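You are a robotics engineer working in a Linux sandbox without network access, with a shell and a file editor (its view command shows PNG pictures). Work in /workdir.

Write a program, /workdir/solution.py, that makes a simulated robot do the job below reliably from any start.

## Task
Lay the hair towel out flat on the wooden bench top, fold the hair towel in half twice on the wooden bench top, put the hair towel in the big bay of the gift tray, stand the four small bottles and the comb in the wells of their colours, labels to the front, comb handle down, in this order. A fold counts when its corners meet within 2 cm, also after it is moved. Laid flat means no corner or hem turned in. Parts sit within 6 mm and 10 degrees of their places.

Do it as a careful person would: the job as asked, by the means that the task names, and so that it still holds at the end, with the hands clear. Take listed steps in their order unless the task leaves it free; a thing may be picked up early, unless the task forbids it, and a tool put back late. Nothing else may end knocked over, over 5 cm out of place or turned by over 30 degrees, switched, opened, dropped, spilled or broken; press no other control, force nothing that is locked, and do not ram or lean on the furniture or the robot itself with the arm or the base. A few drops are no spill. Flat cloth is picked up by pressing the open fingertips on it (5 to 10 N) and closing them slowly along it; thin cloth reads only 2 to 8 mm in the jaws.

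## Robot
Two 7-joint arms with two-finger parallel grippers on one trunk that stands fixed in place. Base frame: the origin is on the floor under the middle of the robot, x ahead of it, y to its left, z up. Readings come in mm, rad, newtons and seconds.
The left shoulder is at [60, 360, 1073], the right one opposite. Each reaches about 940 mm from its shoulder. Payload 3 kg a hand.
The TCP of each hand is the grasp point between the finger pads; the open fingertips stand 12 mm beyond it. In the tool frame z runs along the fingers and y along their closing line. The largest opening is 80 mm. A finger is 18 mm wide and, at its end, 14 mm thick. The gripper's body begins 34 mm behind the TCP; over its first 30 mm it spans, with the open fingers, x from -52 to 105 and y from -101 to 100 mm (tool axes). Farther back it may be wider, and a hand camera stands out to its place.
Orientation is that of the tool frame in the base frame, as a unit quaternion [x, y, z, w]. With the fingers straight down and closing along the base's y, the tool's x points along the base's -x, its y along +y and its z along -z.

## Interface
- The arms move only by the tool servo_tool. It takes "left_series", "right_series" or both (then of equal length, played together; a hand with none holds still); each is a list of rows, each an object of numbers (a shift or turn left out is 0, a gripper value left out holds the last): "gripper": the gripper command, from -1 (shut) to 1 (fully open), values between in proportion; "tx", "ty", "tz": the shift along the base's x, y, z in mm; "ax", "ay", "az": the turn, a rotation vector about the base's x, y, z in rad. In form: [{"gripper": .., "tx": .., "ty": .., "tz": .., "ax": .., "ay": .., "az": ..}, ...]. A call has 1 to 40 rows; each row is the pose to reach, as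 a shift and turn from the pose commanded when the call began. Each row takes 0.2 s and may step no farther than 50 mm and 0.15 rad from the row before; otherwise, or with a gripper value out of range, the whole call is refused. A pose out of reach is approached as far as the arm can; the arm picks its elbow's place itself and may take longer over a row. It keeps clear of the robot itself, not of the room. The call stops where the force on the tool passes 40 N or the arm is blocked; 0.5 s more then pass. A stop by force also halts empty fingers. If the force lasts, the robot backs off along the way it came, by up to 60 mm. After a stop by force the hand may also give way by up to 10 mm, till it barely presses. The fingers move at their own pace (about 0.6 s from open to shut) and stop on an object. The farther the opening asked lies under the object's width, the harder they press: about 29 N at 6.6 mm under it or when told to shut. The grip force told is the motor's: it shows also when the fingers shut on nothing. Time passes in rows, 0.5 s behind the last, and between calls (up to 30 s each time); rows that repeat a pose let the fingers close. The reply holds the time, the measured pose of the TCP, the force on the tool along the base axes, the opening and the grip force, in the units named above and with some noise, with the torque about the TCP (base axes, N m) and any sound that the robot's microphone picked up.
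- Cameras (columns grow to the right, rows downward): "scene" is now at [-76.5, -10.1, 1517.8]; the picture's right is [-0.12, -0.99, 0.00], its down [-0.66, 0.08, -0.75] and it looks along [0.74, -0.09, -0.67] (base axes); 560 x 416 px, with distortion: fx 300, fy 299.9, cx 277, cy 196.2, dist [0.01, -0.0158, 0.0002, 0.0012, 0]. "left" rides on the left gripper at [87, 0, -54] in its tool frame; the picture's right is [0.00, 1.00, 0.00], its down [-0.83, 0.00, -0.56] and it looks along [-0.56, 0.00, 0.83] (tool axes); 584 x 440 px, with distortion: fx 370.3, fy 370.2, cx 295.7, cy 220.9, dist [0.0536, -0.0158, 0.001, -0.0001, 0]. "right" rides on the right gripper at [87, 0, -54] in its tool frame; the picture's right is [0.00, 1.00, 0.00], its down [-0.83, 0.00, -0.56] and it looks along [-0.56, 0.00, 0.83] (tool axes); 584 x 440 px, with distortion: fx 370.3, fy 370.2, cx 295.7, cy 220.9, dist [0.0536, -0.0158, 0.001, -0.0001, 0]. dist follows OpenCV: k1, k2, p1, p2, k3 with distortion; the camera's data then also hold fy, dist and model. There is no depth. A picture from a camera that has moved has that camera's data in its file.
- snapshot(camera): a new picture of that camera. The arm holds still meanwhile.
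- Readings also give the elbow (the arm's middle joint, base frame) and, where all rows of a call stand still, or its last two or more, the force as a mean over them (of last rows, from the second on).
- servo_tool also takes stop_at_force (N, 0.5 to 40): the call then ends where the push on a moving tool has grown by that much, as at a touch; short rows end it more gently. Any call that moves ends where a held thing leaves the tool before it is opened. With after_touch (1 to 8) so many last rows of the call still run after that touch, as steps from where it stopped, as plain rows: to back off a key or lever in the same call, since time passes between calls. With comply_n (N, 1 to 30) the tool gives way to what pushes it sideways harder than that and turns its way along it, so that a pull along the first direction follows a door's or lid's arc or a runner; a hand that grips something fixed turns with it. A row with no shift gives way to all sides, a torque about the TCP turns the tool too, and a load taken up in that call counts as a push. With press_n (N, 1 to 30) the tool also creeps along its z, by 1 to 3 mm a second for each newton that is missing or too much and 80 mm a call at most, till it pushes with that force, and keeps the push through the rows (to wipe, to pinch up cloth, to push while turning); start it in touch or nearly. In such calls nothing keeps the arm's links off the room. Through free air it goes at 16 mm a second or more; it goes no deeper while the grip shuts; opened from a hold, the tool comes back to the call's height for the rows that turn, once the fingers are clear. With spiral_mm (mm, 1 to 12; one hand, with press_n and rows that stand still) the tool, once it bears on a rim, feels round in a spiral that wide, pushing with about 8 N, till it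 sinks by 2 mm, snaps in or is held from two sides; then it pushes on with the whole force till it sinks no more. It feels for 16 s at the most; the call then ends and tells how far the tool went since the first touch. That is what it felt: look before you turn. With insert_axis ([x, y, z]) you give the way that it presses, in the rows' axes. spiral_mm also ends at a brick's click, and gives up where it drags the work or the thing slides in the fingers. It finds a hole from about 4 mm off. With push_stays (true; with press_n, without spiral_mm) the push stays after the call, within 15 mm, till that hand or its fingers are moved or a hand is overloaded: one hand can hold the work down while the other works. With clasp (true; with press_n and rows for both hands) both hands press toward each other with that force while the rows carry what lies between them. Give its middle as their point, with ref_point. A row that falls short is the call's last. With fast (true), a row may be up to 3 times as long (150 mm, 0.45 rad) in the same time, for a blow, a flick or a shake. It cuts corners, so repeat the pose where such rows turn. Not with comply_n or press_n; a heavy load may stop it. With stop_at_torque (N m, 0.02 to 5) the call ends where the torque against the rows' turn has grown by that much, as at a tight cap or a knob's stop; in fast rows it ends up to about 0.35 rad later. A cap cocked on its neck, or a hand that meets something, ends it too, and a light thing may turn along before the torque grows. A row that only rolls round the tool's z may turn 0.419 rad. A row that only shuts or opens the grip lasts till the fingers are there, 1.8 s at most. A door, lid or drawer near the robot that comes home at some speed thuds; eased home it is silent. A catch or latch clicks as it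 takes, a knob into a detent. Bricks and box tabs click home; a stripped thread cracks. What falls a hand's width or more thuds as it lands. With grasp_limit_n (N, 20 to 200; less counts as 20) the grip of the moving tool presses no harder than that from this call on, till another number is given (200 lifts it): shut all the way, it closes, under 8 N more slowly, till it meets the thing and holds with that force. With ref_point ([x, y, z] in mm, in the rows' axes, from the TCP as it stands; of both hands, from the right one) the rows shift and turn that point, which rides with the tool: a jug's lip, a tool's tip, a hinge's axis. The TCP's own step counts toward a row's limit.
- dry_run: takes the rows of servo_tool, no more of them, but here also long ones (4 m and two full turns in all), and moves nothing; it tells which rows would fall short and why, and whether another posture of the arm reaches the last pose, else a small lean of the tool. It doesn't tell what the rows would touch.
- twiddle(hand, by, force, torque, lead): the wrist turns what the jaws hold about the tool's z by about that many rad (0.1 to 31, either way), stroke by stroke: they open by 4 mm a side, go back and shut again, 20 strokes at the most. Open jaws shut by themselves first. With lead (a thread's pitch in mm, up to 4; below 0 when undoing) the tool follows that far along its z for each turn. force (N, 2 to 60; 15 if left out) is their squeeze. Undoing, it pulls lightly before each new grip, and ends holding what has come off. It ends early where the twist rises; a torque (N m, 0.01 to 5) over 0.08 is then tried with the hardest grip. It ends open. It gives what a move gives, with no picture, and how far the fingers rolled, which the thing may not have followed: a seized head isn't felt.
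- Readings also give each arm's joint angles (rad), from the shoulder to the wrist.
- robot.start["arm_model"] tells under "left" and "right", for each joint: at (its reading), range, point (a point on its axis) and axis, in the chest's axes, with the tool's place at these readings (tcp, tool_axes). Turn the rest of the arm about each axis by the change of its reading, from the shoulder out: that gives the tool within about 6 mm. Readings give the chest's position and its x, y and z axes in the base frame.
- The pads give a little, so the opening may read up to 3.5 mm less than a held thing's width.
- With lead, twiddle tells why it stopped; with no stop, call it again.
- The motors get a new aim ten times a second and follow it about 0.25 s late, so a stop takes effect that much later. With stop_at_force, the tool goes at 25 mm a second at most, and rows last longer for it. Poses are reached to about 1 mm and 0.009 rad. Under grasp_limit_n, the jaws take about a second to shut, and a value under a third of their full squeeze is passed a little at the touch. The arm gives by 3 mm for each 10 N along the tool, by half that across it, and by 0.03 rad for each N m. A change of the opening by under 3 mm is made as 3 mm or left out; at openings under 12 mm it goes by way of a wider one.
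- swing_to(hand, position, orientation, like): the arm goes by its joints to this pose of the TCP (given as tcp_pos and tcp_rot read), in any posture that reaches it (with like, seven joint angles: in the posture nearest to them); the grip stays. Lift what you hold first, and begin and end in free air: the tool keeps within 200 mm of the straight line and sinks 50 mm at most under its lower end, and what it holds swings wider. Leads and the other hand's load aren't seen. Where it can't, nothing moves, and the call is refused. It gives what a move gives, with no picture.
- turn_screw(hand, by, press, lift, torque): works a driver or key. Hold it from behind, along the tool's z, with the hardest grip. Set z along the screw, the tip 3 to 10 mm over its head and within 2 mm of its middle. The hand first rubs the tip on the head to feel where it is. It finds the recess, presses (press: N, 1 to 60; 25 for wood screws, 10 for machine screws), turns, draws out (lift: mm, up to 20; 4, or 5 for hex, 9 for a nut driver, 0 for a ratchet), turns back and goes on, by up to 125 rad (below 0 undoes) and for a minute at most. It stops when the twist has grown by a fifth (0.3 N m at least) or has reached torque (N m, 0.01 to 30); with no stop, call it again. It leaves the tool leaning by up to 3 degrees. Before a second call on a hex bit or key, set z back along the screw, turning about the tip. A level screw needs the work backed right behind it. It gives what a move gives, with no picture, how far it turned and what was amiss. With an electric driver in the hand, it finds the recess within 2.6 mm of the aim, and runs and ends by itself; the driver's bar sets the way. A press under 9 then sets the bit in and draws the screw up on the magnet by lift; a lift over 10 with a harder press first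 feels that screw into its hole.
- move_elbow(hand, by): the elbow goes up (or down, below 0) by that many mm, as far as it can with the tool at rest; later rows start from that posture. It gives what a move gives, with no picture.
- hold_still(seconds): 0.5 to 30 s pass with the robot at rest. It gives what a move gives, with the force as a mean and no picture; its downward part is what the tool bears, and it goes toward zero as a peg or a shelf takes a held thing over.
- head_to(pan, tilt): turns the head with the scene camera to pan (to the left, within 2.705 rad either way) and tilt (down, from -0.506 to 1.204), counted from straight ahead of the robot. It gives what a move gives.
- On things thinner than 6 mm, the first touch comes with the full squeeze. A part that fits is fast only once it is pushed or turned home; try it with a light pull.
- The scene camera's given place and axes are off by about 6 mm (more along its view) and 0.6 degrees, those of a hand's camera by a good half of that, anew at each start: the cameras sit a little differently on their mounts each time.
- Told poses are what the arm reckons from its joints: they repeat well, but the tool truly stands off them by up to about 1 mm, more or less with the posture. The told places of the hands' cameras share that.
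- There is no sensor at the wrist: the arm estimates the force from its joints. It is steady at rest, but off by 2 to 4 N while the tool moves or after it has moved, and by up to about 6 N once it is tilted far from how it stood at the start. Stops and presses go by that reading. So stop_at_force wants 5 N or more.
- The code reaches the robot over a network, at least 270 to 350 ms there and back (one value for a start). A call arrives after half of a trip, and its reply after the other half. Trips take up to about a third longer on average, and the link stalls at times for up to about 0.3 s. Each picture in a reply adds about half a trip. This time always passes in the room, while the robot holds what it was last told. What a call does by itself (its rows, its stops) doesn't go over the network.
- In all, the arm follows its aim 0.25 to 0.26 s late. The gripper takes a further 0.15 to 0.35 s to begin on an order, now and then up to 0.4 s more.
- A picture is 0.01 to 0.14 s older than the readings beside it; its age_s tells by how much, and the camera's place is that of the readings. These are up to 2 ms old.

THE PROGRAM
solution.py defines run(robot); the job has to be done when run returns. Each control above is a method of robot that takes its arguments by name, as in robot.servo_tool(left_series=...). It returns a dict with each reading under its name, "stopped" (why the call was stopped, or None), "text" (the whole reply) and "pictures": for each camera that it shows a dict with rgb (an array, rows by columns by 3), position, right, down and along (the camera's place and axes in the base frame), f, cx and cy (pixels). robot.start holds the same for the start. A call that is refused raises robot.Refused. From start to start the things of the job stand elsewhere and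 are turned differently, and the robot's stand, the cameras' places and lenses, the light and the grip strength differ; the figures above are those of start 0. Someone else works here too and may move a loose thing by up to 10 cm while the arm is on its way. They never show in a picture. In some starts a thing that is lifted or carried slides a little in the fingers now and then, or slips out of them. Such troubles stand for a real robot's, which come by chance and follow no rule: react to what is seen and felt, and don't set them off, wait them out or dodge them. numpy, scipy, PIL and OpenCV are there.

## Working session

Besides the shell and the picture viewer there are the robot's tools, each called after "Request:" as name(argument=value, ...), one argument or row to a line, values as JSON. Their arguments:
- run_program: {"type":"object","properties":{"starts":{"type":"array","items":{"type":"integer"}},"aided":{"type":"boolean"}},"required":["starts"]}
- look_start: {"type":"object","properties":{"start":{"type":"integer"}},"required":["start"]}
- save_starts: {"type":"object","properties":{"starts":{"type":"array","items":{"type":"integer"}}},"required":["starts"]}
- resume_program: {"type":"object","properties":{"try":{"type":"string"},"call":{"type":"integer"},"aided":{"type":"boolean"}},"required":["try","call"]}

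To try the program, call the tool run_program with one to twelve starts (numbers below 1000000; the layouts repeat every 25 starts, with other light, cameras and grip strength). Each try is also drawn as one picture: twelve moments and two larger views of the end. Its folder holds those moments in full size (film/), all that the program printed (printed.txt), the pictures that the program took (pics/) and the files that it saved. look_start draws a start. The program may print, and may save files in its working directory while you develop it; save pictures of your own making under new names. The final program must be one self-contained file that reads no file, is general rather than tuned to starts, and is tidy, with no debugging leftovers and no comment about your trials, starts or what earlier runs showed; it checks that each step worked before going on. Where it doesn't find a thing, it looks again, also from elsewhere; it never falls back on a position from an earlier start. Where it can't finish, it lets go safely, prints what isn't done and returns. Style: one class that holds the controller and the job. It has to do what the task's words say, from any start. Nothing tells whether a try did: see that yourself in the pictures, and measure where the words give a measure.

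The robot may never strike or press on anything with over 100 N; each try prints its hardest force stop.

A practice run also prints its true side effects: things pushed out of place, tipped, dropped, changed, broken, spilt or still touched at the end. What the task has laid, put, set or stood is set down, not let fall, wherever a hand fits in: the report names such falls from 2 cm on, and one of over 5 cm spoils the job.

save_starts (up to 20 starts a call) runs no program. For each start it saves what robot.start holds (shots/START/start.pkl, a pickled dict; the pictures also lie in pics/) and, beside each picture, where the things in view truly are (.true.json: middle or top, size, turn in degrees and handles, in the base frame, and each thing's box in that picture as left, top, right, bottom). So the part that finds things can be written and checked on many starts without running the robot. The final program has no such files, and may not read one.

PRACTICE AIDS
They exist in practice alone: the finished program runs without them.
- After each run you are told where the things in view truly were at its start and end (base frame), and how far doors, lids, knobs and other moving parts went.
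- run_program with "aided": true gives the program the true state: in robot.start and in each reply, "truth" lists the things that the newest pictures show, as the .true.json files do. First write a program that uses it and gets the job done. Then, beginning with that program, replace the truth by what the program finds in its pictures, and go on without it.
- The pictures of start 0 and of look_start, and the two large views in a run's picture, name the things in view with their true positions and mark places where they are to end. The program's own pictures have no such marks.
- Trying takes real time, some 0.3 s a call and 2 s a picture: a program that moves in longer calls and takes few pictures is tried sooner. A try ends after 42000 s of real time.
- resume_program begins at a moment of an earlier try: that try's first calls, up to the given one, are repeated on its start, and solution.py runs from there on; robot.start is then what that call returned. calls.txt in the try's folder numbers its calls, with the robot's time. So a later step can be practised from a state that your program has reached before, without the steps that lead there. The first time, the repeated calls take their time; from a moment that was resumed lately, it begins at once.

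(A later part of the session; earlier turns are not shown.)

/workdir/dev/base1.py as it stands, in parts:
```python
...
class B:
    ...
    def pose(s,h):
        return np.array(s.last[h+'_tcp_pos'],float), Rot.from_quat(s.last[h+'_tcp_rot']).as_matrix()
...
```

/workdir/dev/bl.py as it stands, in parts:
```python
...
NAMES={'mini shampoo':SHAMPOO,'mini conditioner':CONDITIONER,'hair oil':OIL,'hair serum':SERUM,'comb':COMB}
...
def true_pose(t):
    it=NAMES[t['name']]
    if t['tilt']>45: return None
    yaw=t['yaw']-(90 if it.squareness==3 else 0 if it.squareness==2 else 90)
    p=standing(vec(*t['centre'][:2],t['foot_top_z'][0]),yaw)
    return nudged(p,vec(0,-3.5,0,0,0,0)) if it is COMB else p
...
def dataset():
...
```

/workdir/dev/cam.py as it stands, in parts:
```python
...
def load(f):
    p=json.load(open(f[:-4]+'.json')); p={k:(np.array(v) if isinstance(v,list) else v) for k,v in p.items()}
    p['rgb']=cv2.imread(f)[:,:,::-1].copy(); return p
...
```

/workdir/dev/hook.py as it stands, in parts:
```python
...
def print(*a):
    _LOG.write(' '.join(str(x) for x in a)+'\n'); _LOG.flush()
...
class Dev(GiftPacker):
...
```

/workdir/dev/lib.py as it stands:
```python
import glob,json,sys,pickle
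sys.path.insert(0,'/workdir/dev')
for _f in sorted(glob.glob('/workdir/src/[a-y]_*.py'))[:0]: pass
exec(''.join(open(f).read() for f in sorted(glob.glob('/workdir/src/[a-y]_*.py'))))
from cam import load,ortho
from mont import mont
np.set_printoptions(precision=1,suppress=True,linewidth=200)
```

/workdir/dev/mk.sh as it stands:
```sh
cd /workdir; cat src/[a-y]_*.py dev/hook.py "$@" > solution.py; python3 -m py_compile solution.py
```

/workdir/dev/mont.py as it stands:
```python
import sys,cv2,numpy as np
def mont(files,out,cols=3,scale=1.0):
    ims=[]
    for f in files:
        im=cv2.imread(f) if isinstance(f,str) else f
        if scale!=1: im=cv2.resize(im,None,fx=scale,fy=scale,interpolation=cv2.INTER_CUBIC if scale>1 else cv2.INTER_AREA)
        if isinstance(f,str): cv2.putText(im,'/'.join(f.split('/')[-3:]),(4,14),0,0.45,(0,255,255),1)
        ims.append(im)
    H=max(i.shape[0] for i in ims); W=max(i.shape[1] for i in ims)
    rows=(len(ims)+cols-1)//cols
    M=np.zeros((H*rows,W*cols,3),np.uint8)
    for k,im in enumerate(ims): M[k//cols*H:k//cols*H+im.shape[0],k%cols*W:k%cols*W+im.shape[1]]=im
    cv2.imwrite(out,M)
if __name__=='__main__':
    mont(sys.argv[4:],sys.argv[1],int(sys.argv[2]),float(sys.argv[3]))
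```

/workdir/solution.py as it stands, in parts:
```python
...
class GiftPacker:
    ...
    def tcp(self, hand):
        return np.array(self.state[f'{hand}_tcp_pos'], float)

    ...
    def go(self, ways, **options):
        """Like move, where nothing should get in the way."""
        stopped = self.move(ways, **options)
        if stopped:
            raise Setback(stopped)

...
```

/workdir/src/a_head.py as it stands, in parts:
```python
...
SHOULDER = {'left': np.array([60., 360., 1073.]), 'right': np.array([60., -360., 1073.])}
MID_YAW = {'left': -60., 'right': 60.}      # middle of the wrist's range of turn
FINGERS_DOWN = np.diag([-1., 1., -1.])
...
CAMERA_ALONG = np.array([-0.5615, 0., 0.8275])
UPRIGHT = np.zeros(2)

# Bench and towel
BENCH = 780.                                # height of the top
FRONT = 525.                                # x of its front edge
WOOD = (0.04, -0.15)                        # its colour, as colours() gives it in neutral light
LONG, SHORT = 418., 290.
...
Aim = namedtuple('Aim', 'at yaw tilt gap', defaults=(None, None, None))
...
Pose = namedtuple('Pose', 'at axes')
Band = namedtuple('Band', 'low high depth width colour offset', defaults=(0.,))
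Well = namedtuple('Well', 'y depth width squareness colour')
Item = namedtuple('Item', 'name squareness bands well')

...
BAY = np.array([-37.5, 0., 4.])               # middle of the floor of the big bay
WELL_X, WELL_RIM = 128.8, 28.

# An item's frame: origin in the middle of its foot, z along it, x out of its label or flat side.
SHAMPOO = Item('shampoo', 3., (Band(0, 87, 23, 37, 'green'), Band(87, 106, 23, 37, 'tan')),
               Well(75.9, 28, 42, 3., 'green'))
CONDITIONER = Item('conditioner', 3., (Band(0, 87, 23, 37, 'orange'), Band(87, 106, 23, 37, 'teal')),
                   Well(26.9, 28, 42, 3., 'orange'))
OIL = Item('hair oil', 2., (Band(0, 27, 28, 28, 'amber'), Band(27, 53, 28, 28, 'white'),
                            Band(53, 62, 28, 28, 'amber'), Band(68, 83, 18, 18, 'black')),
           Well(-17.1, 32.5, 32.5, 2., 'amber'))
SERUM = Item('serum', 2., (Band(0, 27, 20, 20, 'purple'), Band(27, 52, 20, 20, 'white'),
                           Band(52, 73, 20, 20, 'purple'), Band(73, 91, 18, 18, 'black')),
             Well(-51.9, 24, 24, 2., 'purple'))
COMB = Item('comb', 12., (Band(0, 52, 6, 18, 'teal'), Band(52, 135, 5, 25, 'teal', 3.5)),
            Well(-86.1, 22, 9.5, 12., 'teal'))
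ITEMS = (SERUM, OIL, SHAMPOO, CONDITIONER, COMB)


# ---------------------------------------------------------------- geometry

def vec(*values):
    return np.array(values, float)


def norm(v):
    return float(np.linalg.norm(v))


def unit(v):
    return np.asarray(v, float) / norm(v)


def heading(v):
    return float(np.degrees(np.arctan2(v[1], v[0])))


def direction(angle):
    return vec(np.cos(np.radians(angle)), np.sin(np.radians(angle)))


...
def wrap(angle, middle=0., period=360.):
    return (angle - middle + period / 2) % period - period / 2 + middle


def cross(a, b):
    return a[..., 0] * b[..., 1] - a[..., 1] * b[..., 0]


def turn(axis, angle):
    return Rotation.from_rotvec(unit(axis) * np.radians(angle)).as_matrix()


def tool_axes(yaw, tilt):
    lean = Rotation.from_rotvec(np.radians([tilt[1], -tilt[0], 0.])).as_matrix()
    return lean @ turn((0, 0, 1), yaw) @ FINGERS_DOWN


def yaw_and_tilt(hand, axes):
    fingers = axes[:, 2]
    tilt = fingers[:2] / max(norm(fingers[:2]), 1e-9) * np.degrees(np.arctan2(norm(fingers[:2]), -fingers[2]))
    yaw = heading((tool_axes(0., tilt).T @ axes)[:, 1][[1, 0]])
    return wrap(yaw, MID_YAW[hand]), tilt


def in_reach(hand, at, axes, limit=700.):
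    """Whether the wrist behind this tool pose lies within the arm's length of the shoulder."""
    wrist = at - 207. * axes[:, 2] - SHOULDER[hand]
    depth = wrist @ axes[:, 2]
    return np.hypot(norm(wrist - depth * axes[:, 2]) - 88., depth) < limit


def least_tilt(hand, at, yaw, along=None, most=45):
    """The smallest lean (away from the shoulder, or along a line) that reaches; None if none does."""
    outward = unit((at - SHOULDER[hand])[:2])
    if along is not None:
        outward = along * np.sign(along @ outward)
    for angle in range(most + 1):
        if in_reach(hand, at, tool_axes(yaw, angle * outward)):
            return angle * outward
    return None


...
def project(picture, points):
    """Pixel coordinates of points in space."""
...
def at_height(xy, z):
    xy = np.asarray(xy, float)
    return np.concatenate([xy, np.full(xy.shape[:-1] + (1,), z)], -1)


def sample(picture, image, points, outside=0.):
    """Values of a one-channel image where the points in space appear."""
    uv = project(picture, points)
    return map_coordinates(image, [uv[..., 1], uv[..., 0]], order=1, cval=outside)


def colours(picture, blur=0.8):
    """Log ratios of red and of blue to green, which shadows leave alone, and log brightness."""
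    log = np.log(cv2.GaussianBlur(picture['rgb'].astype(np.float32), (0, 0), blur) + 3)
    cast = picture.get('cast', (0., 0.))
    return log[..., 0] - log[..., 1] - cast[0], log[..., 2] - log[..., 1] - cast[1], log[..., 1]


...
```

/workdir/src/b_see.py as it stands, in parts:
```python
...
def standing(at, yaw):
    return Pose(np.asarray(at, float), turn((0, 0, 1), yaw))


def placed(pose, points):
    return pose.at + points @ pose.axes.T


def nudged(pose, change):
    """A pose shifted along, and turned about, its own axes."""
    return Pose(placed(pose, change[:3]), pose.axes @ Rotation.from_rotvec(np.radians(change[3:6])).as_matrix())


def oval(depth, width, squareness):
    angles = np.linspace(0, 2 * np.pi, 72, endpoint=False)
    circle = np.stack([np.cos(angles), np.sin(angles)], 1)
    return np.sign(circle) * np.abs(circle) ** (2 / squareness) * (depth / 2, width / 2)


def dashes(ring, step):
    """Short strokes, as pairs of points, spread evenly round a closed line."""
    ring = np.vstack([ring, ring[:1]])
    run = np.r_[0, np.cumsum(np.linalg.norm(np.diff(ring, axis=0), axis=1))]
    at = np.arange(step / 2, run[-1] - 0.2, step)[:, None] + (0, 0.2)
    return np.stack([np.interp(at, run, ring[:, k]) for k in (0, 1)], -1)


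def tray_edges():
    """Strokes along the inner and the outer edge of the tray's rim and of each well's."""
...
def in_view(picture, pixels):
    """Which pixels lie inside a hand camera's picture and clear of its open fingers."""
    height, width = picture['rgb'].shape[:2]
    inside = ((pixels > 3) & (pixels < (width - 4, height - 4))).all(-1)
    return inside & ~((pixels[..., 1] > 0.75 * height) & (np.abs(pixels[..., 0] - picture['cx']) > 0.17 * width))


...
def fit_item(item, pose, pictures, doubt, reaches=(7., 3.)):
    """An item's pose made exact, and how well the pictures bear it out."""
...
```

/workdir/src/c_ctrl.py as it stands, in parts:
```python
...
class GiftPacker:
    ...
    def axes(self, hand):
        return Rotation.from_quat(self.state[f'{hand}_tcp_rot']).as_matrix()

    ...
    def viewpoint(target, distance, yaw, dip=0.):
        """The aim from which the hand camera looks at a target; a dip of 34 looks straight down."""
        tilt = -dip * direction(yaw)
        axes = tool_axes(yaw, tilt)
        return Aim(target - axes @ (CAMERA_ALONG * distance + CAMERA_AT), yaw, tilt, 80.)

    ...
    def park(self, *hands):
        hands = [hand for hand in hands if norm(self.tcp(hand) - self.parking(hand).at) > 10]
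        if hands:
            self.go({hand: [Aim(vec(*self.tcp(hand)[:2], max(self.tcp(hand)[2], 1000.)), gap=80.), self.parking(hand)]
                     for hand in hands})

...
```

```bash
cd /workdir && python3 - <<'E'
p='src/a_head.py'; s=open(p).read()
a=s.index("# An item's frame"); b=s.index("ITEMS = (")
s=s[:a]+'''# An item's frame: origin in the middle of its foot, z along it, x out of its label or flat side.
SHAMPOO = Item('shampoo', 2.65, (Band(0, 88.3, 23, 37, 'green'), Band(88.3, 105, 22.6, 36.6, 'tan')), 'tan',
               Well(75.9, 28, 42, 2.8, 'green'))
CONDITIONER = Item('conditioner', 2.65, (Band(0, 88.3, 23, 37, 'orange'), Band(88.3, 105, 22.6, 36.6, 'teal')), 'teal',
                   Well(26.9, 28, 42, 2.8, 'orange'))
OIL = Item('hair oil', 2., (Band(0, 27, 28, 28, 'glass'), Band(27, 53, 28, 28, 'white'),
                            Band(53, 62, 28, 28, 'amber'), Band(68, 83, 18, 18, 'black')), None,
           Well(-17.1, 32.5, 32.5, 2., 'glass'))
SERUM = Item('serum', 2., (Band(0, 27.5, 20, 20, 'purple'), Band(27.5, 52.5, 20, 20, 'white'),
                           Band(52.5, 73.5, 20, 20, 'purple'), Band(73.5, 91, 18, 18, 'black')), None,
             Well(-51.9, 24, 24, 2., 'purple'))
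COMB = Item('comb', 12., (Band(0, 52, 6, 18, 'teal'), Band(54, 134, 2.5, 17, 'teal', 7.5), Band(52, 135, 5, 8, 'teal', -5)),
            None, Well(-86.1, 22, 9.5, 12., 'teal'))
'''+s[b:]
s=s.replace("'name squareness bands well'","'name squareness bands label well'")
s=s.replace('''ITEMS = (SERUM, OIL, SHAMPOO, CONDITIONER, COMB)
''','''ITEMS = (SERUM, OIL, SHAMPOO, CONDITIONER, COMB)
PRINT_SPAN = 106.                           # the round labels bear their print twice, each this wide

# Ranges of the three values of colours(), the brightness counted from that of the wood.
PALETTE = {'green': ((-9, -0.3), (-9, -0.35), (-9, 9)), 'orange': ((0.42, 9), (-9, -0.3), (-9, 9)),
           'teal': ((-9, -0.36), (-0.08, 9), (-9, 9)), 'purple': ((-0.06, 0.13), (0.16, 9), (-1.3, 9)),
           'white': ((-0.04, 0.04), (-0.06, 0.1), (-0.5, 9)), 'black': ((-0.1, 0.1), (-0.15, 0.15), (-9, -1.35)),
           'amber': ((0.17, 0.42), (-1.2, -0.42), (-1.5, -0.4)), 'glass': ((0.05, 0.42), (-1.2, -0.2), (-1.5, -0.4)),
           'tan': ((0.09, 0.16), (-0.5, -0.26), (-1., 9)), 'card': ((0.15, 0.3), (-0.6, -0.22), (-9, 9))}
''')
open(p,'w').write(s)
E
cat >> src/b_see.py <<'E'


def likeness(picture, colour, points):
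    """How much a picture has a colour of the palette where points appear, from 0 to 1."""
    if colour not in picture:
        red, blue, bright = colours(picture)
        wood = (np.abs(red - WOOD[0]) < 0.05) & (np.abs(blue - WOOD[1]) < 0.06)
        bright = bright - np.median(bright[wood] if wood.mean() > 0.05 else bright)
        for name, ranges in PALETTE.items():
            excess = [np.maximum(low - value, value - high) / slack
                      for value, (low, high), slack in zip((red, blue, bright), ranges, (0.08, 0.08, 0.25))]
            picture[name] = np.clip(1 - np.max(excess, 0), 0, 1)
    return sample(picture, picture[colour], points)


def agreement(item, pose, pictures):
    """The share of an item's surface in view that has the colour it should have in this pose."""
    right = shown = 0.
    for band in item.bands:
        ring = dashes(oval(band.depth, band.width, item.squareness) + (0, band.offset), 4.)
        heights = np.arange(band.low + 3, band.high - 2, 4.)[:, None, None]
        points = at_height(ring[:, 0], 0.) + heights * (0, 0, 1)
        normals = at_height((ring[:, 1] - ring[:, 0])[:, ::-1] * (5, -5), 0.) @ pose.axes.T
        on_label = (points[..., 0] > 0) & (np.abs(points[..., 1]) < 13) & (np.abs(points[..., 2] - 53) < 26)
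        points = placed(pose, points)
        for picture in pictures:
            sight = picture['position'] - points
            facing = (sight * normals).sum(-1) / np.linalg.norm(sight, axis=-1)
            weights = np.maximum(facing - 0.15, 0) * in_view(picture, project(picture, points))
            like = np.where(on_label, likeness(picture, item.label or band.colour, points), likeness(picture, band.colour, points))
            right, shown = right + (weights * like).sum(), shown + weights.sum()
    return right / (shown + 3)


def print_angle(item, pose, pictures):
    """How far round a round bottle's axis the middle of its print lies from the pose's x, and how surely."""
    angles = np.arange(0., 360., 3.)
    normals = at_height(direction(angles).T, 0.)
    label = item.bands[1]
    points = placed(pose, normals * label.width / 2 + np.arange(label.low + 2, label.high - 1.5, 0.5)[:, None, None] * (0, 0, 1))
    votes = np.zeros(len(angles))
    for picture in pictures:
        sight = picture['position'] - points[0]
        facing = (sight * (normals @ pose.axes.T)).sum(-1) / np.linalg.norm(sight, axis=-1)
        bright = sample(picture, colours(picture, 0.5)[2], points)
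        paper = np.percentile(bright, 80, axis=0)
        ink = maximum_filter1d(paper - np.percentile(bright[6:-6], 8, axis=0), 3, mode='wrap')
        weights = (np.clip(3 * facing - 0.6, 0, 1) * in_view(picture, project(picture, points)).all(0)
                   * (np.mean(likeness(picture, 'white', points), 0) > 0.25))
        if weights.any():
            votes += weights * np.clip(2 * ink / max(0.55 * np.percentile(ink[weights > 0], 85), 0.15) - 2, -1, 1)
    middles = np.arange(-90., 90.)
    printed = np.clip((PRINT_SPAN / 2 - np.abs(wrap(angles - middles[:, None], 0., 180.))) / 5, -1, 1)
    fits = printed @ votes
    best = int(np.argmax(fits))
    return middles[best], fits[best] - fits[np.abs(wrap(middles - middles[best], 0., 180.)) > 15].max()


def glimpses(item, pictures, feet, axes, count):
    """Of many places of an item's foot and directions of its axis, a few distinct ones where its colours show."""
    scores = np.zeros(len(feet))
    for picture in pictures:
        outward = picture['position'] - feet
        outward -= axes * (outward * axes).sum(1)[:, None]
        outward /= np.linalg.norm(outward, axis=1)[:, None]
        score = 1.
        for band in item.bands:
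            heights = np.linspace(band.low + 4, band.high - 4, int((band.high - band.low) / 12) + 2)
            like = [likeness(picture, item.label if item.label and 27 < height < 79 else band.colour, point)
                    for height in heights for point in [feet + height * axes + band.depth / 2 * outward]]
            if item.label and band.low == 0:
                like = [np.maximum(0.7 * value, likeness(picture, band.colour, feet + height * axes + band.depth / 2 * outward))
                        for value, height in zip(like, heights)]
            score = score * (0.15 + np.mean(like, 0) ** 2) ** ((band.high - band.low) ** 0.5 / 8)
        scores += score ** 0.5
    found = []
    for _ in range(count):
        best = int(np.argmax(scores))
        found.append((feet[best], axes[best]))
        scores[(np.linalg.norm(feet - feet[best], axis=1) < 14) & (axes @ axes[best] > 0.8)] = 0
    return found


def search_item(item, pictures, low, high):
    """The pose in which an item, standing or lying, best explains the pictures of a part of the bench."""
    grid = np.mgrid[low[0]:high[0]:4, low[1]:high[1]:4].reshape(2, -1).T
    starts = [(standing(foot, yaw), (4, 4, 4, 0, 0, 20 * (item.squareness > 2)))
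              for foot, _ in glimpses(item, pictures, at_height(grid, BENCH + 4), np.tile((0., 0., 1.), (len(grid), 1)), 2)
              for yaw in (range(0, 360, 45) if item.squareness > 2 else [0])]
    return starts
E
echo
```

```text
(no output)
```

```bash
cd /workdir && python3 - <<'E'
p='src/b_see.py'; s=open(p).read()
s=s[:s.index("def glimpses")]+'''def glimpses(item, pictures, feet, along, count):
    """Of many places of an item's foot, each with a direction of its axis, a few where its colours show."""
    scores = np.zeros(len(feet))
    for picture in pictures:
        outward = picture['position'] - feet
        outward -= along * (outward * along).sum(1)[:, None]
        outward /= np.linalg.norm(outward, axis=1)[:, None]
        score = 1.
        for band in item.bands:
            heights = np.linspace(band.low + 4, band.high - 4, int((band.high - band.low) / 18) + 2)
            points = feet + band.depth / 2 * outward + heights[:, None, None] * along
            like = likeness(picture, band.colour, points)
            if item.label and band.low == 0:
                like[2:-1] = np.maximum(like[2:-1], likeness(picture, item.label, points[2:-1]))
            score = score * (0.1 + like.mean(0) ** 2)
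        scores += score ** (1 / len(item.bands))
    found = []
    for _ in range(count):
        best = int(np.argmax(scores))
        found.append((feet[best], along[best]))
        scores[(np.linalg.norm(feet - feet[best], axis=1) < 14) & (along @ along[best] > 0.8)] = 0
    return found


def best_fit(item, poses, pictures, doubt):
    """Fits an item from several first guesses; returns the most convincing pose and its merit."""
    fits = [fit_item(item, pose, pictures, doubt) for pose in poses]
    fits = [(pose, agreement(item, pose, pictures) * support) for pose, support in fits]
    return max(fits, key=lambda fit: fit[1])


def search_item(item, pictures, low, high):
    """The pose in which an item, standing or else lying, best explains pictures of a part of the bench."""
    def guesses(heights, directions, spins):
        grid = np.mgrid[low[0]:high[0]:5, low[1]:high[1]:5].reshape(2, -1).T
        feet = np.vstack([at_height(grid, BENCH + height) for height in heights for _ in directions])
        along = np.repeat(directions * len(heights), len(grid), 0)
        for foot, axis in glimpses(item, pictures, feet, along, 3):
            upright = Rotation.from_rotvec(np.cross((0, 0, 1), axis) * np.pi / 2).as_matrix()
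            for spin in range(0, 360, spins) if item.squareness > 2 else [0]:
                yield Pose(foot, upright @ turn((0, 0, 1), heading(axis) + spin))

    found = best_fit(item, guesses((4,), [(0., 0., 1.)], 45), pictures, (4, 4, 4, 0, 0, 15 * (item.squareness > 2)))
    if found[1] < SURE:
        level = [vec(*direction(angle), 0) for angle in range(0, 360, 12)]
        lying = best_fit(item, guesses((12, 32), level, 90), pictures, (5, 5, 5, 4, 4, 4 * (item.squareness > 2)))
        found = max(found, lying, key=lambda fit: fit[1])
    return found
'''
open(p,'w').write(s)
p='src/a_head.py'; s=open(p).read()
s=s.replace("PRINT_SPAN = 106. ","SURE = 0.4                                  # a fit of this merit needs no rival\nPRINT_SPAN = 106. ")
open(p,'w').write(s)
E
cat > dev/t.py <<'E'
exec(open('dev/bl.py').read())
import time
for d,seen,P in dataset():
    y=seen['gift tray']['centre'][1]; out=[]; t0=time.time()
    for n,it in NAMES.items():
        p,m=search_item(it,P[4:6],(515,y-480),(930,y+130)); t=true_pose(seen[n])
        c=placed(p,vec(0,3.5*(it is COMB),seen[n]['size'][2]/2))
        s='%s %.2f e%.0f'%(n[-5:],m,norm(c-seen[n]['centre']))
        if t is None: s+=' LY%s'%np.round(p.axes[:,[0,2]].T,1).tolist()
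        elif it.squareness>2: s+=' y%.0f'%wrap(heading(p.axes[:,0])-heading(t.axes[:,0]))
        else:
            k=1 if it is OIL else 2
            V=P[6+2*k:8+2*k]; p,_=fit_item(it,p,V,(2,2,2,0,0,0))
            for v in (V,V[:1],V[1:],P[4:6]):
                a,q=print_angle(it,p,v); s+=' %.0f/%.0f'%(wrap(a+heading(p.axes[:,0])-seen[n]['yaw'],0,180),q)
        out.append(s)
    print(d[-2:],' | '.join(out),'%.0fs'%(time.time()-t0))
E
python3 dev/t.py
```

```text
10 ampoo 0.39 e9 y27 | ioner 0.61 e1 y-0 | r oil 0.50 e2 3/9 5/8 -3/1 2/7 | serum 0.40 e2 2/16 4/9 -2/5 18/2 | comb 0.33 e3 y4 5s
12 ampoo 0.57 e2 y-1 | ioner 0.66 e1 y2 | r oil 0.34 e1 4/10 12/3 3/8 -1/15 | serum 0.39 e0 3/14 5/9 3/4 0/1 | comb 0.41 e2 y-7 3s
16 ampoo 0.32 e2 y1 | ioner 0.60 e1 y-1 | r oil 0.51 e1 3/7 8/7 -8/2 4/1 | serum 0.40 e1 2/15 4/9 -2/5 18/2 | comb 0.39 e3 y-8 5s
18 ampoo 0.63 e2 y-2 | ioner 0.58 e2 y-2 | r oil 0.50 e3 3/13 2/9 7/4 1/14 | serum 0.37 e1 5/16 6/9 3/4 -16/2 | comb 0.32 e10 y176 4s
24 ampoo 0.52 e2 y-1 | ioner 0.61 e2 y1 | r oil 0.52 e1 2/12 2/8 4/5 0/11 | serum 0.34 e1 3/15 5/9 -2/5 12/1 | comb 0.35 e1 y4 4s
t3 ampoo 0.60 e2 y10 | ioner 0.53 e1 y-0 | r oil 0.23 e2 3/15 3/5 3/10 42/0 | serum 0.34 e1 3/13 5/9 0/5 -89/2 | comb 0.35 e1 y4 5s
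32 ampoo 0.82 e2 LY[[1.0, 0.0, -0.0], [0.0, -1.0, 0.0]] | ioner 0.59 e1 y-1 | r oil 0.53 e2 2/9 8/6 0/7 0/11 | serum 0.40 e1 2/17 3/9 0/5 18/3 | comb 0.43 e2 y-4 4s
47 ampoo 0.42 e2 y-0 | ioner 0.59 e0 y0 | r oil 0.54 e1 LY[[-0.0, 0.1, -1.0], [0.0, -1.0, -0.1]] | serum 0.39 e2 2/15 3/9 0/4 -16/1 | comb 0.31 e2 y4 6s
```

```bash
cd /workdir && python3 - <<'E'
import pickle
d=pickle.load(open('shots/1/start.pkl','rb'))
for h in ('right','left'):
    m=d['arm_model'][h]
    print(h,m if not isinstance(m,dict) else {k:v for k,v in m.items()})
E
cat > dev/b2.py <<'E'
def run(robot):
    j=Dev(robot); j.lane=-35
    j.park('left','right')
    j.go({'right':Aim(vec(600,-300,1050),45.,UPRIGHT,40.)})
    def dry(aims):
        rows=[]
        for at,yaw,tilt in aims:
            r=Rotation.from_matrix(tool_axes(yaw,np.array(tilt,float))@j.axes('right').T).as_rotvec()
            rows.append(dict(zip(('tx','ty','tz','ax','ay','az'),np.r_[np.array(at)-j.tcp('right'),r].tolist())))
        return robot.dry_run(right_series=rows)
    r=dry([((600,-300,1000),0,(0,0)),((834,-64,870),90,(0,0))]); print({k:v for k,v in r.items() if k!='pictures'})
    r=dry([((600,-300,1000),0,(0,0))]); print(r['text'])
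    for at in ((568,-615,870),(568,-415,870),(750,-500,860),(834,-400,865),(834,-230,865)):
        out=[]
        for sgn in (-1,1):
            ys=[45+sgn*k*10 for k in range(1,25)]
            t=dry([(at,45,(0,0))]+[(at,y,(0,0)) for y in ys])['text']; out.append(t[:330])
        print(at,out)
    j.go({'right':Aim(vec(560,-170,1100),90.,UPRIGHT,40.),'left':j.viewpoint(vec(560,-170,1170),380,-90.,-45.)},rest=1); j.picture('left')
    j.go({'right':Aim(vec(560,-170,1100),0.,UPRIGHT,40.)},rest=1); j.picture('left')
E
sh dev/mk.sh dev/b2.py
```

```text
right {'at': [-0.06493, -0.45291, 0.00175, 2.45062, 0.00105, 1.14424, -0.06353], 'range': [[-2.86234, 2.86234], [-1.72788, 1.72788], [-2.86234, 2.86234], [0.10472, 3.03687], [-2.86234, 2.86234], [-0.57596, 3.12414], [-3.64774, 2.07694]], 'point': [[60.0, -360.0, 0.0], [60.0, -360.0, 0.0], [-78.0, -351.0, 284.1], [-3.9, -355.7, 320.2], [379.0, -380.1, 236.3], [379.0, -380.1, 236.3], [466.8, -385.7, 129.3]], 'axis': [[0.0, 0.0, 1.0], [0.0649, 0.9979, 0.0], [-0.4366, 0.0284, 0.8992], [0.0634, 0.998, -0.0007], [0.9084, -0.058, -0.4141], [0.0638, 0.998, 0.0002], [-0.0004, 0.0002, -1.0]], 'slides': [False, False, False, False, False, False, False], 'tcp': [466.7, -385.6, 29.3], 'tool_axes': [[-1.0, 0.0004, 0.0004], [0.0004, 1.0, 0.0002], [-0.0004, 0.0002, -1.0]]}
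left {'at': [0.56252, -0.29548, 0.14329, 2.28289, 0.04555, 1.15279, 0.68085], 'range': [[-2.86234, 2.86234], [-1.72788, 1.72788], [-2.86234, 2.86234], [0.10472, 3.03687], [-2.86234, 2.86234], [-0.57596, 3.12414], [-3.64774, 2.07694]], 'point': [[60.0, 360.0, 0.0], [60.0, 360.0, 0.0], [-17.9, 409.1, 302.3], [41.9, 357.5, 326.1], [338.1, 112.6, 245.2], [338.1, 112.6, 245.2], [406.4, 57.2, 138.1]], 'axis': [[0.0, 0.0, -1.0], [0.5333, 0.8459, 0.0], [0.2464, -0.1554, -0.9566], [0.6434, 0.7644, 0.0416], [-0.7097, 0.5752, 0.4068], [0.6297, 0.7769, 0.0], [0.0007, -0.0006, 1.0]], 'slides': [False, False, False, False, False, False, False], 'tcp': [406.3, 57.3, 38.1], 'tool_axes': [[-1.0, 0.0002, 0.0007], [0.0002, 1.0, 0.0006], [-0.0007, 0.0006, -1.0]]}
```

Request:
run_program(
  starts=[3],
)

```text
start 3: the program ran to its end; ended at 19 s after 18 calls; force stops 0; side effects: none; picture: runs/032_start3/film.png
truly, at the start (base frame, mm): hair towel middle [704.0, 199.0, 810.0], its own corners [[799.0, 265.0, 783.0], [688.0, 172.0, 784.0], [593.0, 249.0, 783.0], [826.0, 199.0, 788.0]], 19% lying open; wooden bench top top [770.0, -50.0, 780.0], turned -90.0 degrees; big bay of the gift tray top [667.0, -140.0, 784.0], turned -90.0 degrees; mini shampoo middle [725.0, -377.0, 833.0], turned 123.0 degrees; mini conditioner middle [628.0, -395.0, 841.0], turned -105.0 degrees; hair oil middle [562.0, -492.0, 821.0], turned -17.0 degrees; hair serum middle [568.0, -415.0, 833.0], turned -90.0 degrees; comb middle [568.0, -359.0, 855.0], turned -90.0 degrees; kit board middle [600.0, -355.0, 795.0], turned -90.0 degrees; gift tray middle [705.0, -140.0, 798.0], turned -90.0 degrees
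truly, at the end (base frame, mm): hair towel middle [704.0, 199.0, 810.0], its own corners [[799.0, 265.0, 783.0], [688.0, 172.0, 784.0], [593.0, 249.0, 783.0], [826.0, 199.0, 788.0]], 19% lying open; wooden bench top top [770.0, -50.0, 780.0], turned -90.0 degrees; big bay of the gift tray top [667.0, -140.0, 784.0], turned -90.0 degrees; mini shampoo middle [725.0, -377.0, 833.0], turned 123.0 degrees; mini conditioner middle [628.0, -395.0, 841.0], turned -105.0 degrees; hair oil middle [562.0, -492.0, 821.0], turned -17.0 degrees; hair serum middle [568.0, -415.0, 833.0], turned -90.0 degrees; comb middle [568.0, -359.0, 855.0], turned -90.0 degrees; gift tray middle [705.0, -140.0, 798.0], turned -90.0 degrees; kit board middle [600.0, -355.0, 795.0], turned -90.0 degrees
```

```bash
cd /workdir && cut -c1-900 runs/032_start3/log.txt; python3 dev/mont.py /tmp/m.png 2 1.2 $(ls runs/032_start3/pics/*left.png | tail -2)
```

```text
{'stopped': None, 'text': 'right hand would fall short: row 2 (row 2: the arm is stretched; short by 25.0 mm and 0.105 rad; no clear posture reaches the last pose from here; it does with the tool turned by [0.0, -0.524, 0.0] rad about the base axes)', 'right hand would fall short': 'row 2 (row 2: the arm is stretched; short by 25.0 mm and 0.105 rad; no clear posture reaches the last pose from here; it does with the tool turned by [0.0, -0.524, 0.0] rad about the base axes)'}
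every row is in reach
(568, -615, 870) ['every row is in reach', 'every row is in reach']
(568, -415, 870) ['every row is in reach', 'every row is in reach']
(750, -500, 860) ['every row is in reach', 'every row is in reach']
(834, -400, 865) ['every row is in reach', 'every row is in reach']
(834, -230, 865) ['every row is in reach', 'every row is in reach']
```

View /tmp/m.png

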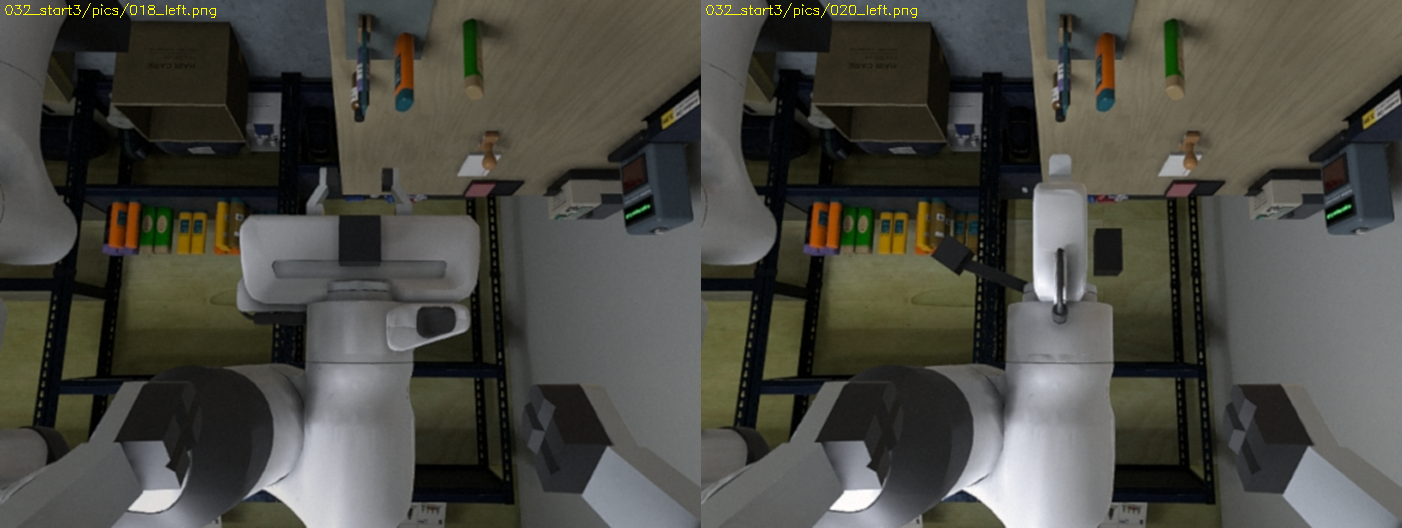

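```bash
cd /workdir && python3 - <<'E'
p='src/a_head.py'; s=open(p).read()
a=s.index("def yaw_and_tilt"); b=s.index("def least_tilt")
s=s[:a]+'''def yaw_and_tilt(hand, axes):
    """The inverse of tool_axes, for one orientation or a stack of them."""
    fingers = axes[..., 2]
    level = np.maximum(np.linalg.norm(fingers[..., :2], axis=-1, keepdims=True), 1e-9)
    yaw = np.degrees(np.arctan2(-axes[..., 1, 0] - axes[..., 0, 1], axes[..., 1, 1] - axes[..., 0, 0]))
    return wrap(yaw, MID_YAW[hand]), fingers[..., :2] / level * np.degrees(np.arctan2(level, -fingers[..., 2:]))


def stretch(hand, at, axes):
    """How far the wrist behind a tool pose is from the shoulder, as a share of the arm's length."""
    wrist = at - 207. * axes[..., 2] - SHOULDER[hand]
    depth = (wrist * axes[..., 2]).sum(-1)
    return np.hypot(np.sqrt((wrist ** 2).sum(-1) - depth ** 2) - 88., depth) / 719.


def in_reach(hand, at, axes):
    return stretch(hand, at, axes) < 0.974


'''+s[b:]
s=s.replace('''UPRIGHT = np.zeros(2)
''','''UPRIGHT = np.zeros(2)
# Boxes round one half (y > 0) of the gripper, in the tool frame; a finger's y counts from its pad.
FINGER = np.array([[(-9, 0, -8), (9, 14, 12)], [(-11, 0, -34), (11, 26, -8)]], float)
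PALM = np.array([[(-25, 0, -100), (25, 101, -34)], [(-52, 0, -100), (0, 23, -34)], [(66, 0, -75), (105, 18, -34)],
                 [(0, 0, -100), (90, 12, -58)], [(-55, 0, -260), (55, 95, -100)]], float)
''')
s=s.replace("Item = namedtuple('Item', 'name squareness bands label well')","Item = namedtuple('Item', 'name squareness bands label holds well')\nGrips = namedtuple('Grips', 'at axes width cost')\nTransfer = namedtuple('Transfer', 'cost item grip width goal')")
s=s.replace("'tan',\n               Well(","'tan',\n               (78, 86), Well(").replace("'teal',\n                   Well(","'teal',\n                   (78, 86), Well(")
s=s.replace("None,\n           Well(","None,\n           (55, 79), Well(").replace("None,\n             Well(","None,\n             (64, 85), Well(").replace("None, Well(-86.1","None, (112, 124), Well(-86.1")
s=s.replace("PRINT_SPAN = 106. ","PRINT_SPAN = 106.")
open(p,'w').write(s)
p='src/b_see.py'; s=open(p).read()
s=s.replace("return middles[best], fits","return middles[best] - 3, fits")
open(p,'w').write(s)
E
cat > src/bb_plan.py <<'E'


# ---------------------------------------------------------------- planning the right hand's grips

def hull(item, pose):
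    """Points all over an item."""
    return placed(pose, np.vstack([
        at_height(dashes(oval(band.depth, band.width, item.squareness) + (0, band.offset), 8.)[:, 0], height)
        for band in item.bands for height in np.linspace(band.low, band.high, int((band.high - band.low) / 14) + 2)]))


def seats(item, tray):
    """The poses in which an item stands rightly in its well."""
    yaws = (90., -90.) if item is COMB else (180.,) if item.label else (180., 0.)
    return [nudged(tray, vec(WELL_X, item.well.y, BAY[2], 0, 0, yaw)) for yaw in yaws]


def clearance(at, axes, points, gap=None):
    """For each tool pose, the distance of the nearest point from the palm or, given their gap, the fingers too."""
    local = (points - at[:, None]) @ axes
    local[..., 1] = np.abs(local[..., 1])
    parts = [(local, box) for box in PALM]
    if gap is not None:
        parts += [(local - np.reshape(gap, (-1, 1, 1)) * (0, 0.5, 0), box) for box in FINGER]
    return np.sqrt(np.min([(np.maximum(np.maximum(low - p, p - high), 0) ** 2).sum(-1).min(1) for p, (low, high) in parts], 0))


def lowest(at, axes, boxes, spread=0.):
    """For each tool pose, the height of the lowest corner of boxes that are set `spread` farther out."""
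    up = axes[:, 2, None]
    ends = np.minimum(boxes[:, 0] * up, boxes[:, 1] * up)
    return at[:, 2] + (ends[..., 0] + ends[..., 2] - np.abs(up[..., 1]) * (boxes[:, 1, 1] + np.reshape(spread, (-1, 1)))).min(1)


def grips(item, pose):
    """The ways to hold an item that rests in a pose, in its own frame, with what speaks against each."""
    lying = pose.axes[2, 2] < 0.7
    found = []
    for hold in item.holds:
        bands = [band for band in item.bands if band.low < hold < band.high]
        depth = max(band.depth for band in bands)
        sides = [band.offset + side * band.width / 2 for band in bands for side in (-1, 1)]
        for side in range(0, 360, 15 if item.squareness == 2 else 90):
            edgewise = item.squareness > 2 and side % 180 != 0
            for pitch in np.arange(-52.5, 53, 7.5):
                found.append((vec(0, edgewise * (max(sides) + min(sides)) / 2, hold),
                              turn((0, 0, 1), side - 90) @ turn((0, 1, 0), pitch) @ FINGERS_DOWN,
                              np.ptp(sides) if edgewise else depth,
                              3 * (hold != item.holds[0]) + edgewise * (30 if item is COMB else 5) + abs(pitch) / 6))
    at, axes, width, cost = map(np.array, zip(*found))
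    if lying:
        sunk = hull(item, pose)[:, 2].min() + 2 - lowest(placed(pose, at), pose.axes @ axes, FINGER, width / 2 + 7)
        at = at + np.maximum(sunk, 0)[:, None] * pose.axes[2]
        cost = np.where(np.abs(axes[:, :, 1] @ pose.axes[2]) < 0.15, cost + np.maximum(sunk, 0), np.inf)
    usable = (clearance(at, axes, hull(item, standing((0, 0, 0), 0))) > 3) & np.isfinite(cost)
    return Grips(at[usable], axes[usable], width[usable], cost[usable])


def strain(ways, pose, floor):
    """How awkward each grip on an item in a pose is for the arm; infinite where it is not to be done."""
    at, axes = placed(pose, ways.at), pose.axes @ ways.axes
    yaw, tilt = yaw_and_tilt('right', axes)
    lean = np.linalg.norm(tilt, axis=1)
    outward = (pose.at - SHOULDER['right'])[:2]
    twist = np.abs(yaw - heading(outward) - 45) + lean / 3
    reach = np.maximum(stretch('right', at, axes), stretch('right', at + (0, 0, 35), axes))
    cramped = np.maximum(tilt @ unit(outward) - 25, 0) * (norm(outward) < 620)
    cost = np.maximum(twist - 120, 0) / 4 + np.maximum(reach - 0.96, 0) * 400 + cramped / 2 + lean / 12
    fine = (lean < 53) & (twist < 152) & (yaw > -115) & (reach < 0.992) & (lowest(at, axes, PALM) > floor)
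    return np.where(fine, cost, np.inf)


def crowding(ways, pose, points):
    """How much points are in the way of each grip on an item in a pose."""
    points = points[np.linalg.norm(points - pose.at, axis=1) < 300]
    if not len(points):
        return np.zeros(len(ways.at))
    room = clearance(placed(pose, ways.at), pose.axes @ ways.axes, points, ways.width + 14)
    return np.where(room > 2, np.maximum(12 - room, 0) ** 2 / 4, np.inf)


def plan_transfers(loose, settled, tray):
    """The moves to choose from for the item that had best go next, best first.

    loose and settled give the poses of the items that are yet to go to their wells and that are there.
    Where no grip serves both places, the item is stood on the bench left of the tray first.
    """
    rim = placed(tray, tray_edges()[::2, 0])
    now = {item: hull(item, pose) for item, pose in {**loose, **settled}.items()}
    then = {item: hull(item, seats(item, tray)[0]) for item in loose}
    spare = max((placed(tray, vec(x, 200, 0)) for x in (-40, -110, 30)),
                key=lambda at: min(90., *(np.linalg.norm(points - at, axis=1).min() for points in now.values())))
    options = {}
    for item, pose in loose.items():
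        ways = grips(item, pose)
        others = [other for other in loose if other is not item]
        fixed = np.vstack([rim] + [now[other] for other in settled])
        picking = ways.cost + strain(ways, pose, min(pose.at[2], BENCH + 30) + 12) + crowding(ways, pose, fixed)
        ways = Grips(*(values[np.isfinite(picking)] for values in ways))
        picking = picking[np.isfinite(picking)]
        before = {other: crowding(ways, pose, now[other]) for other in others}
        goals = [(seat, strain(ways, seat, BENCH + 48) + crowding(ways, seat, fixed),
                  {other: crowding(ways, seat, then[other]) for other in others}) for seat in seats(item, tray)]
        if item is not COMB:
            goals += [(standing(spare, yaw), 60. + strain(ways, standing(spare, yaw), BENCH + 15), {}) for yaw in range(60, 241, 30)]
        options[item] = ways, picking, before, goals

    def costs(item, done):
        _, picking, before, goals = options[item]
        picking = picking + sum(cost for other, cost in before.items() if other not in done)
        return np.array([picking + placing + sum(cost for other, cost in after.items() if other in done)
                         for _, placing, after in goals])

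    def total(order):
        return (sum(min(costs(item, order[:k]).min(initial=np.inf), 1000. / (k + 1)) for k, item in enumerate(order))
                + 300 * (COMB in order[:-1]))

    item = min(permutations(loose), key=total)[0]
    ways, _, _, goals = options[item]
    table = costs(item, ())
    ranked = zip(*np.unravel_index(np.argsort(table, axis=None)[:30], table.shape)) if table.size else ()
    return [Transfer(table[k, i], item, Pose(ways.at[i], ways.axes[i]), ways.width[i], goals[k][0])
            for k, i in ranked if np.isfinite(table[k, i])]
E
cat > dev/t.py <<'E'
exec(open('dev/bl.py').read())
import time
def tp(t):
    p=true_pose(t); it=NAMES[t['name']]
    if p is None:
        A=np.array([[1,0,0],[0,0,1],[0,-1,0.]]).T if it is SHAMPOO else np.array([[0,0,-1],[1,0,0],[0,-1,0.]]).T
        p=Pose(np.array(t['centre'])-A[:,2]*t['size'][2]/2,A)
    return p
for s in range(25):
    T={}
    for f in glob.glob('shots/%d/pics/*.true.json'%s):
        for t in json.load(open(f))['things']: T[t['name']]=t
    y=T['big bay of the gift tray']['top'][1]; tray=standing((705,y,780),0)
    loose={it:tp(T[n]) for n,it in NAMES.items() if n in T}; settled={}; out=[]; t0=time.time()
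    for k in range(9):
        if not loose: break
        P=plan_transfers(loose,settled,tray)
        if not P: out.append('NONE'); break
        t=P[0]; a=yaw_and_tilt('right',loose[t.item].axes@t.grip.axes); b=yaw_and_tilt('right',t.goal.axes@t.grip.axes)
        st=t.goal.at[2]<782
        out.append('%s%s c%.0f h%.0f w%.0f y%.0f>%.0f l%.0f'%(t.item.name[-3:],'*'*int(st),t.cost,t.grip.at[2],t.width,a[0],b[0],norm(b[1])))
        if st: loose[t.item]=t.goal
        else: settled[t.item]=t.goal; del loose[t.item]
    print(s,int(y+90),' | '.join(out),'%.0fs'%(time.time()-t0))
E
python3 dev/t.py
```

```text
Traceback (most recent call last):
  File "/workdir/dev/t.py", line 17, in <module>
    P=plan_transfers(loose,settled,tray)
      ^^^^^^^^^^^^^^
NameError: name 'plan_transfers' is not defined
```

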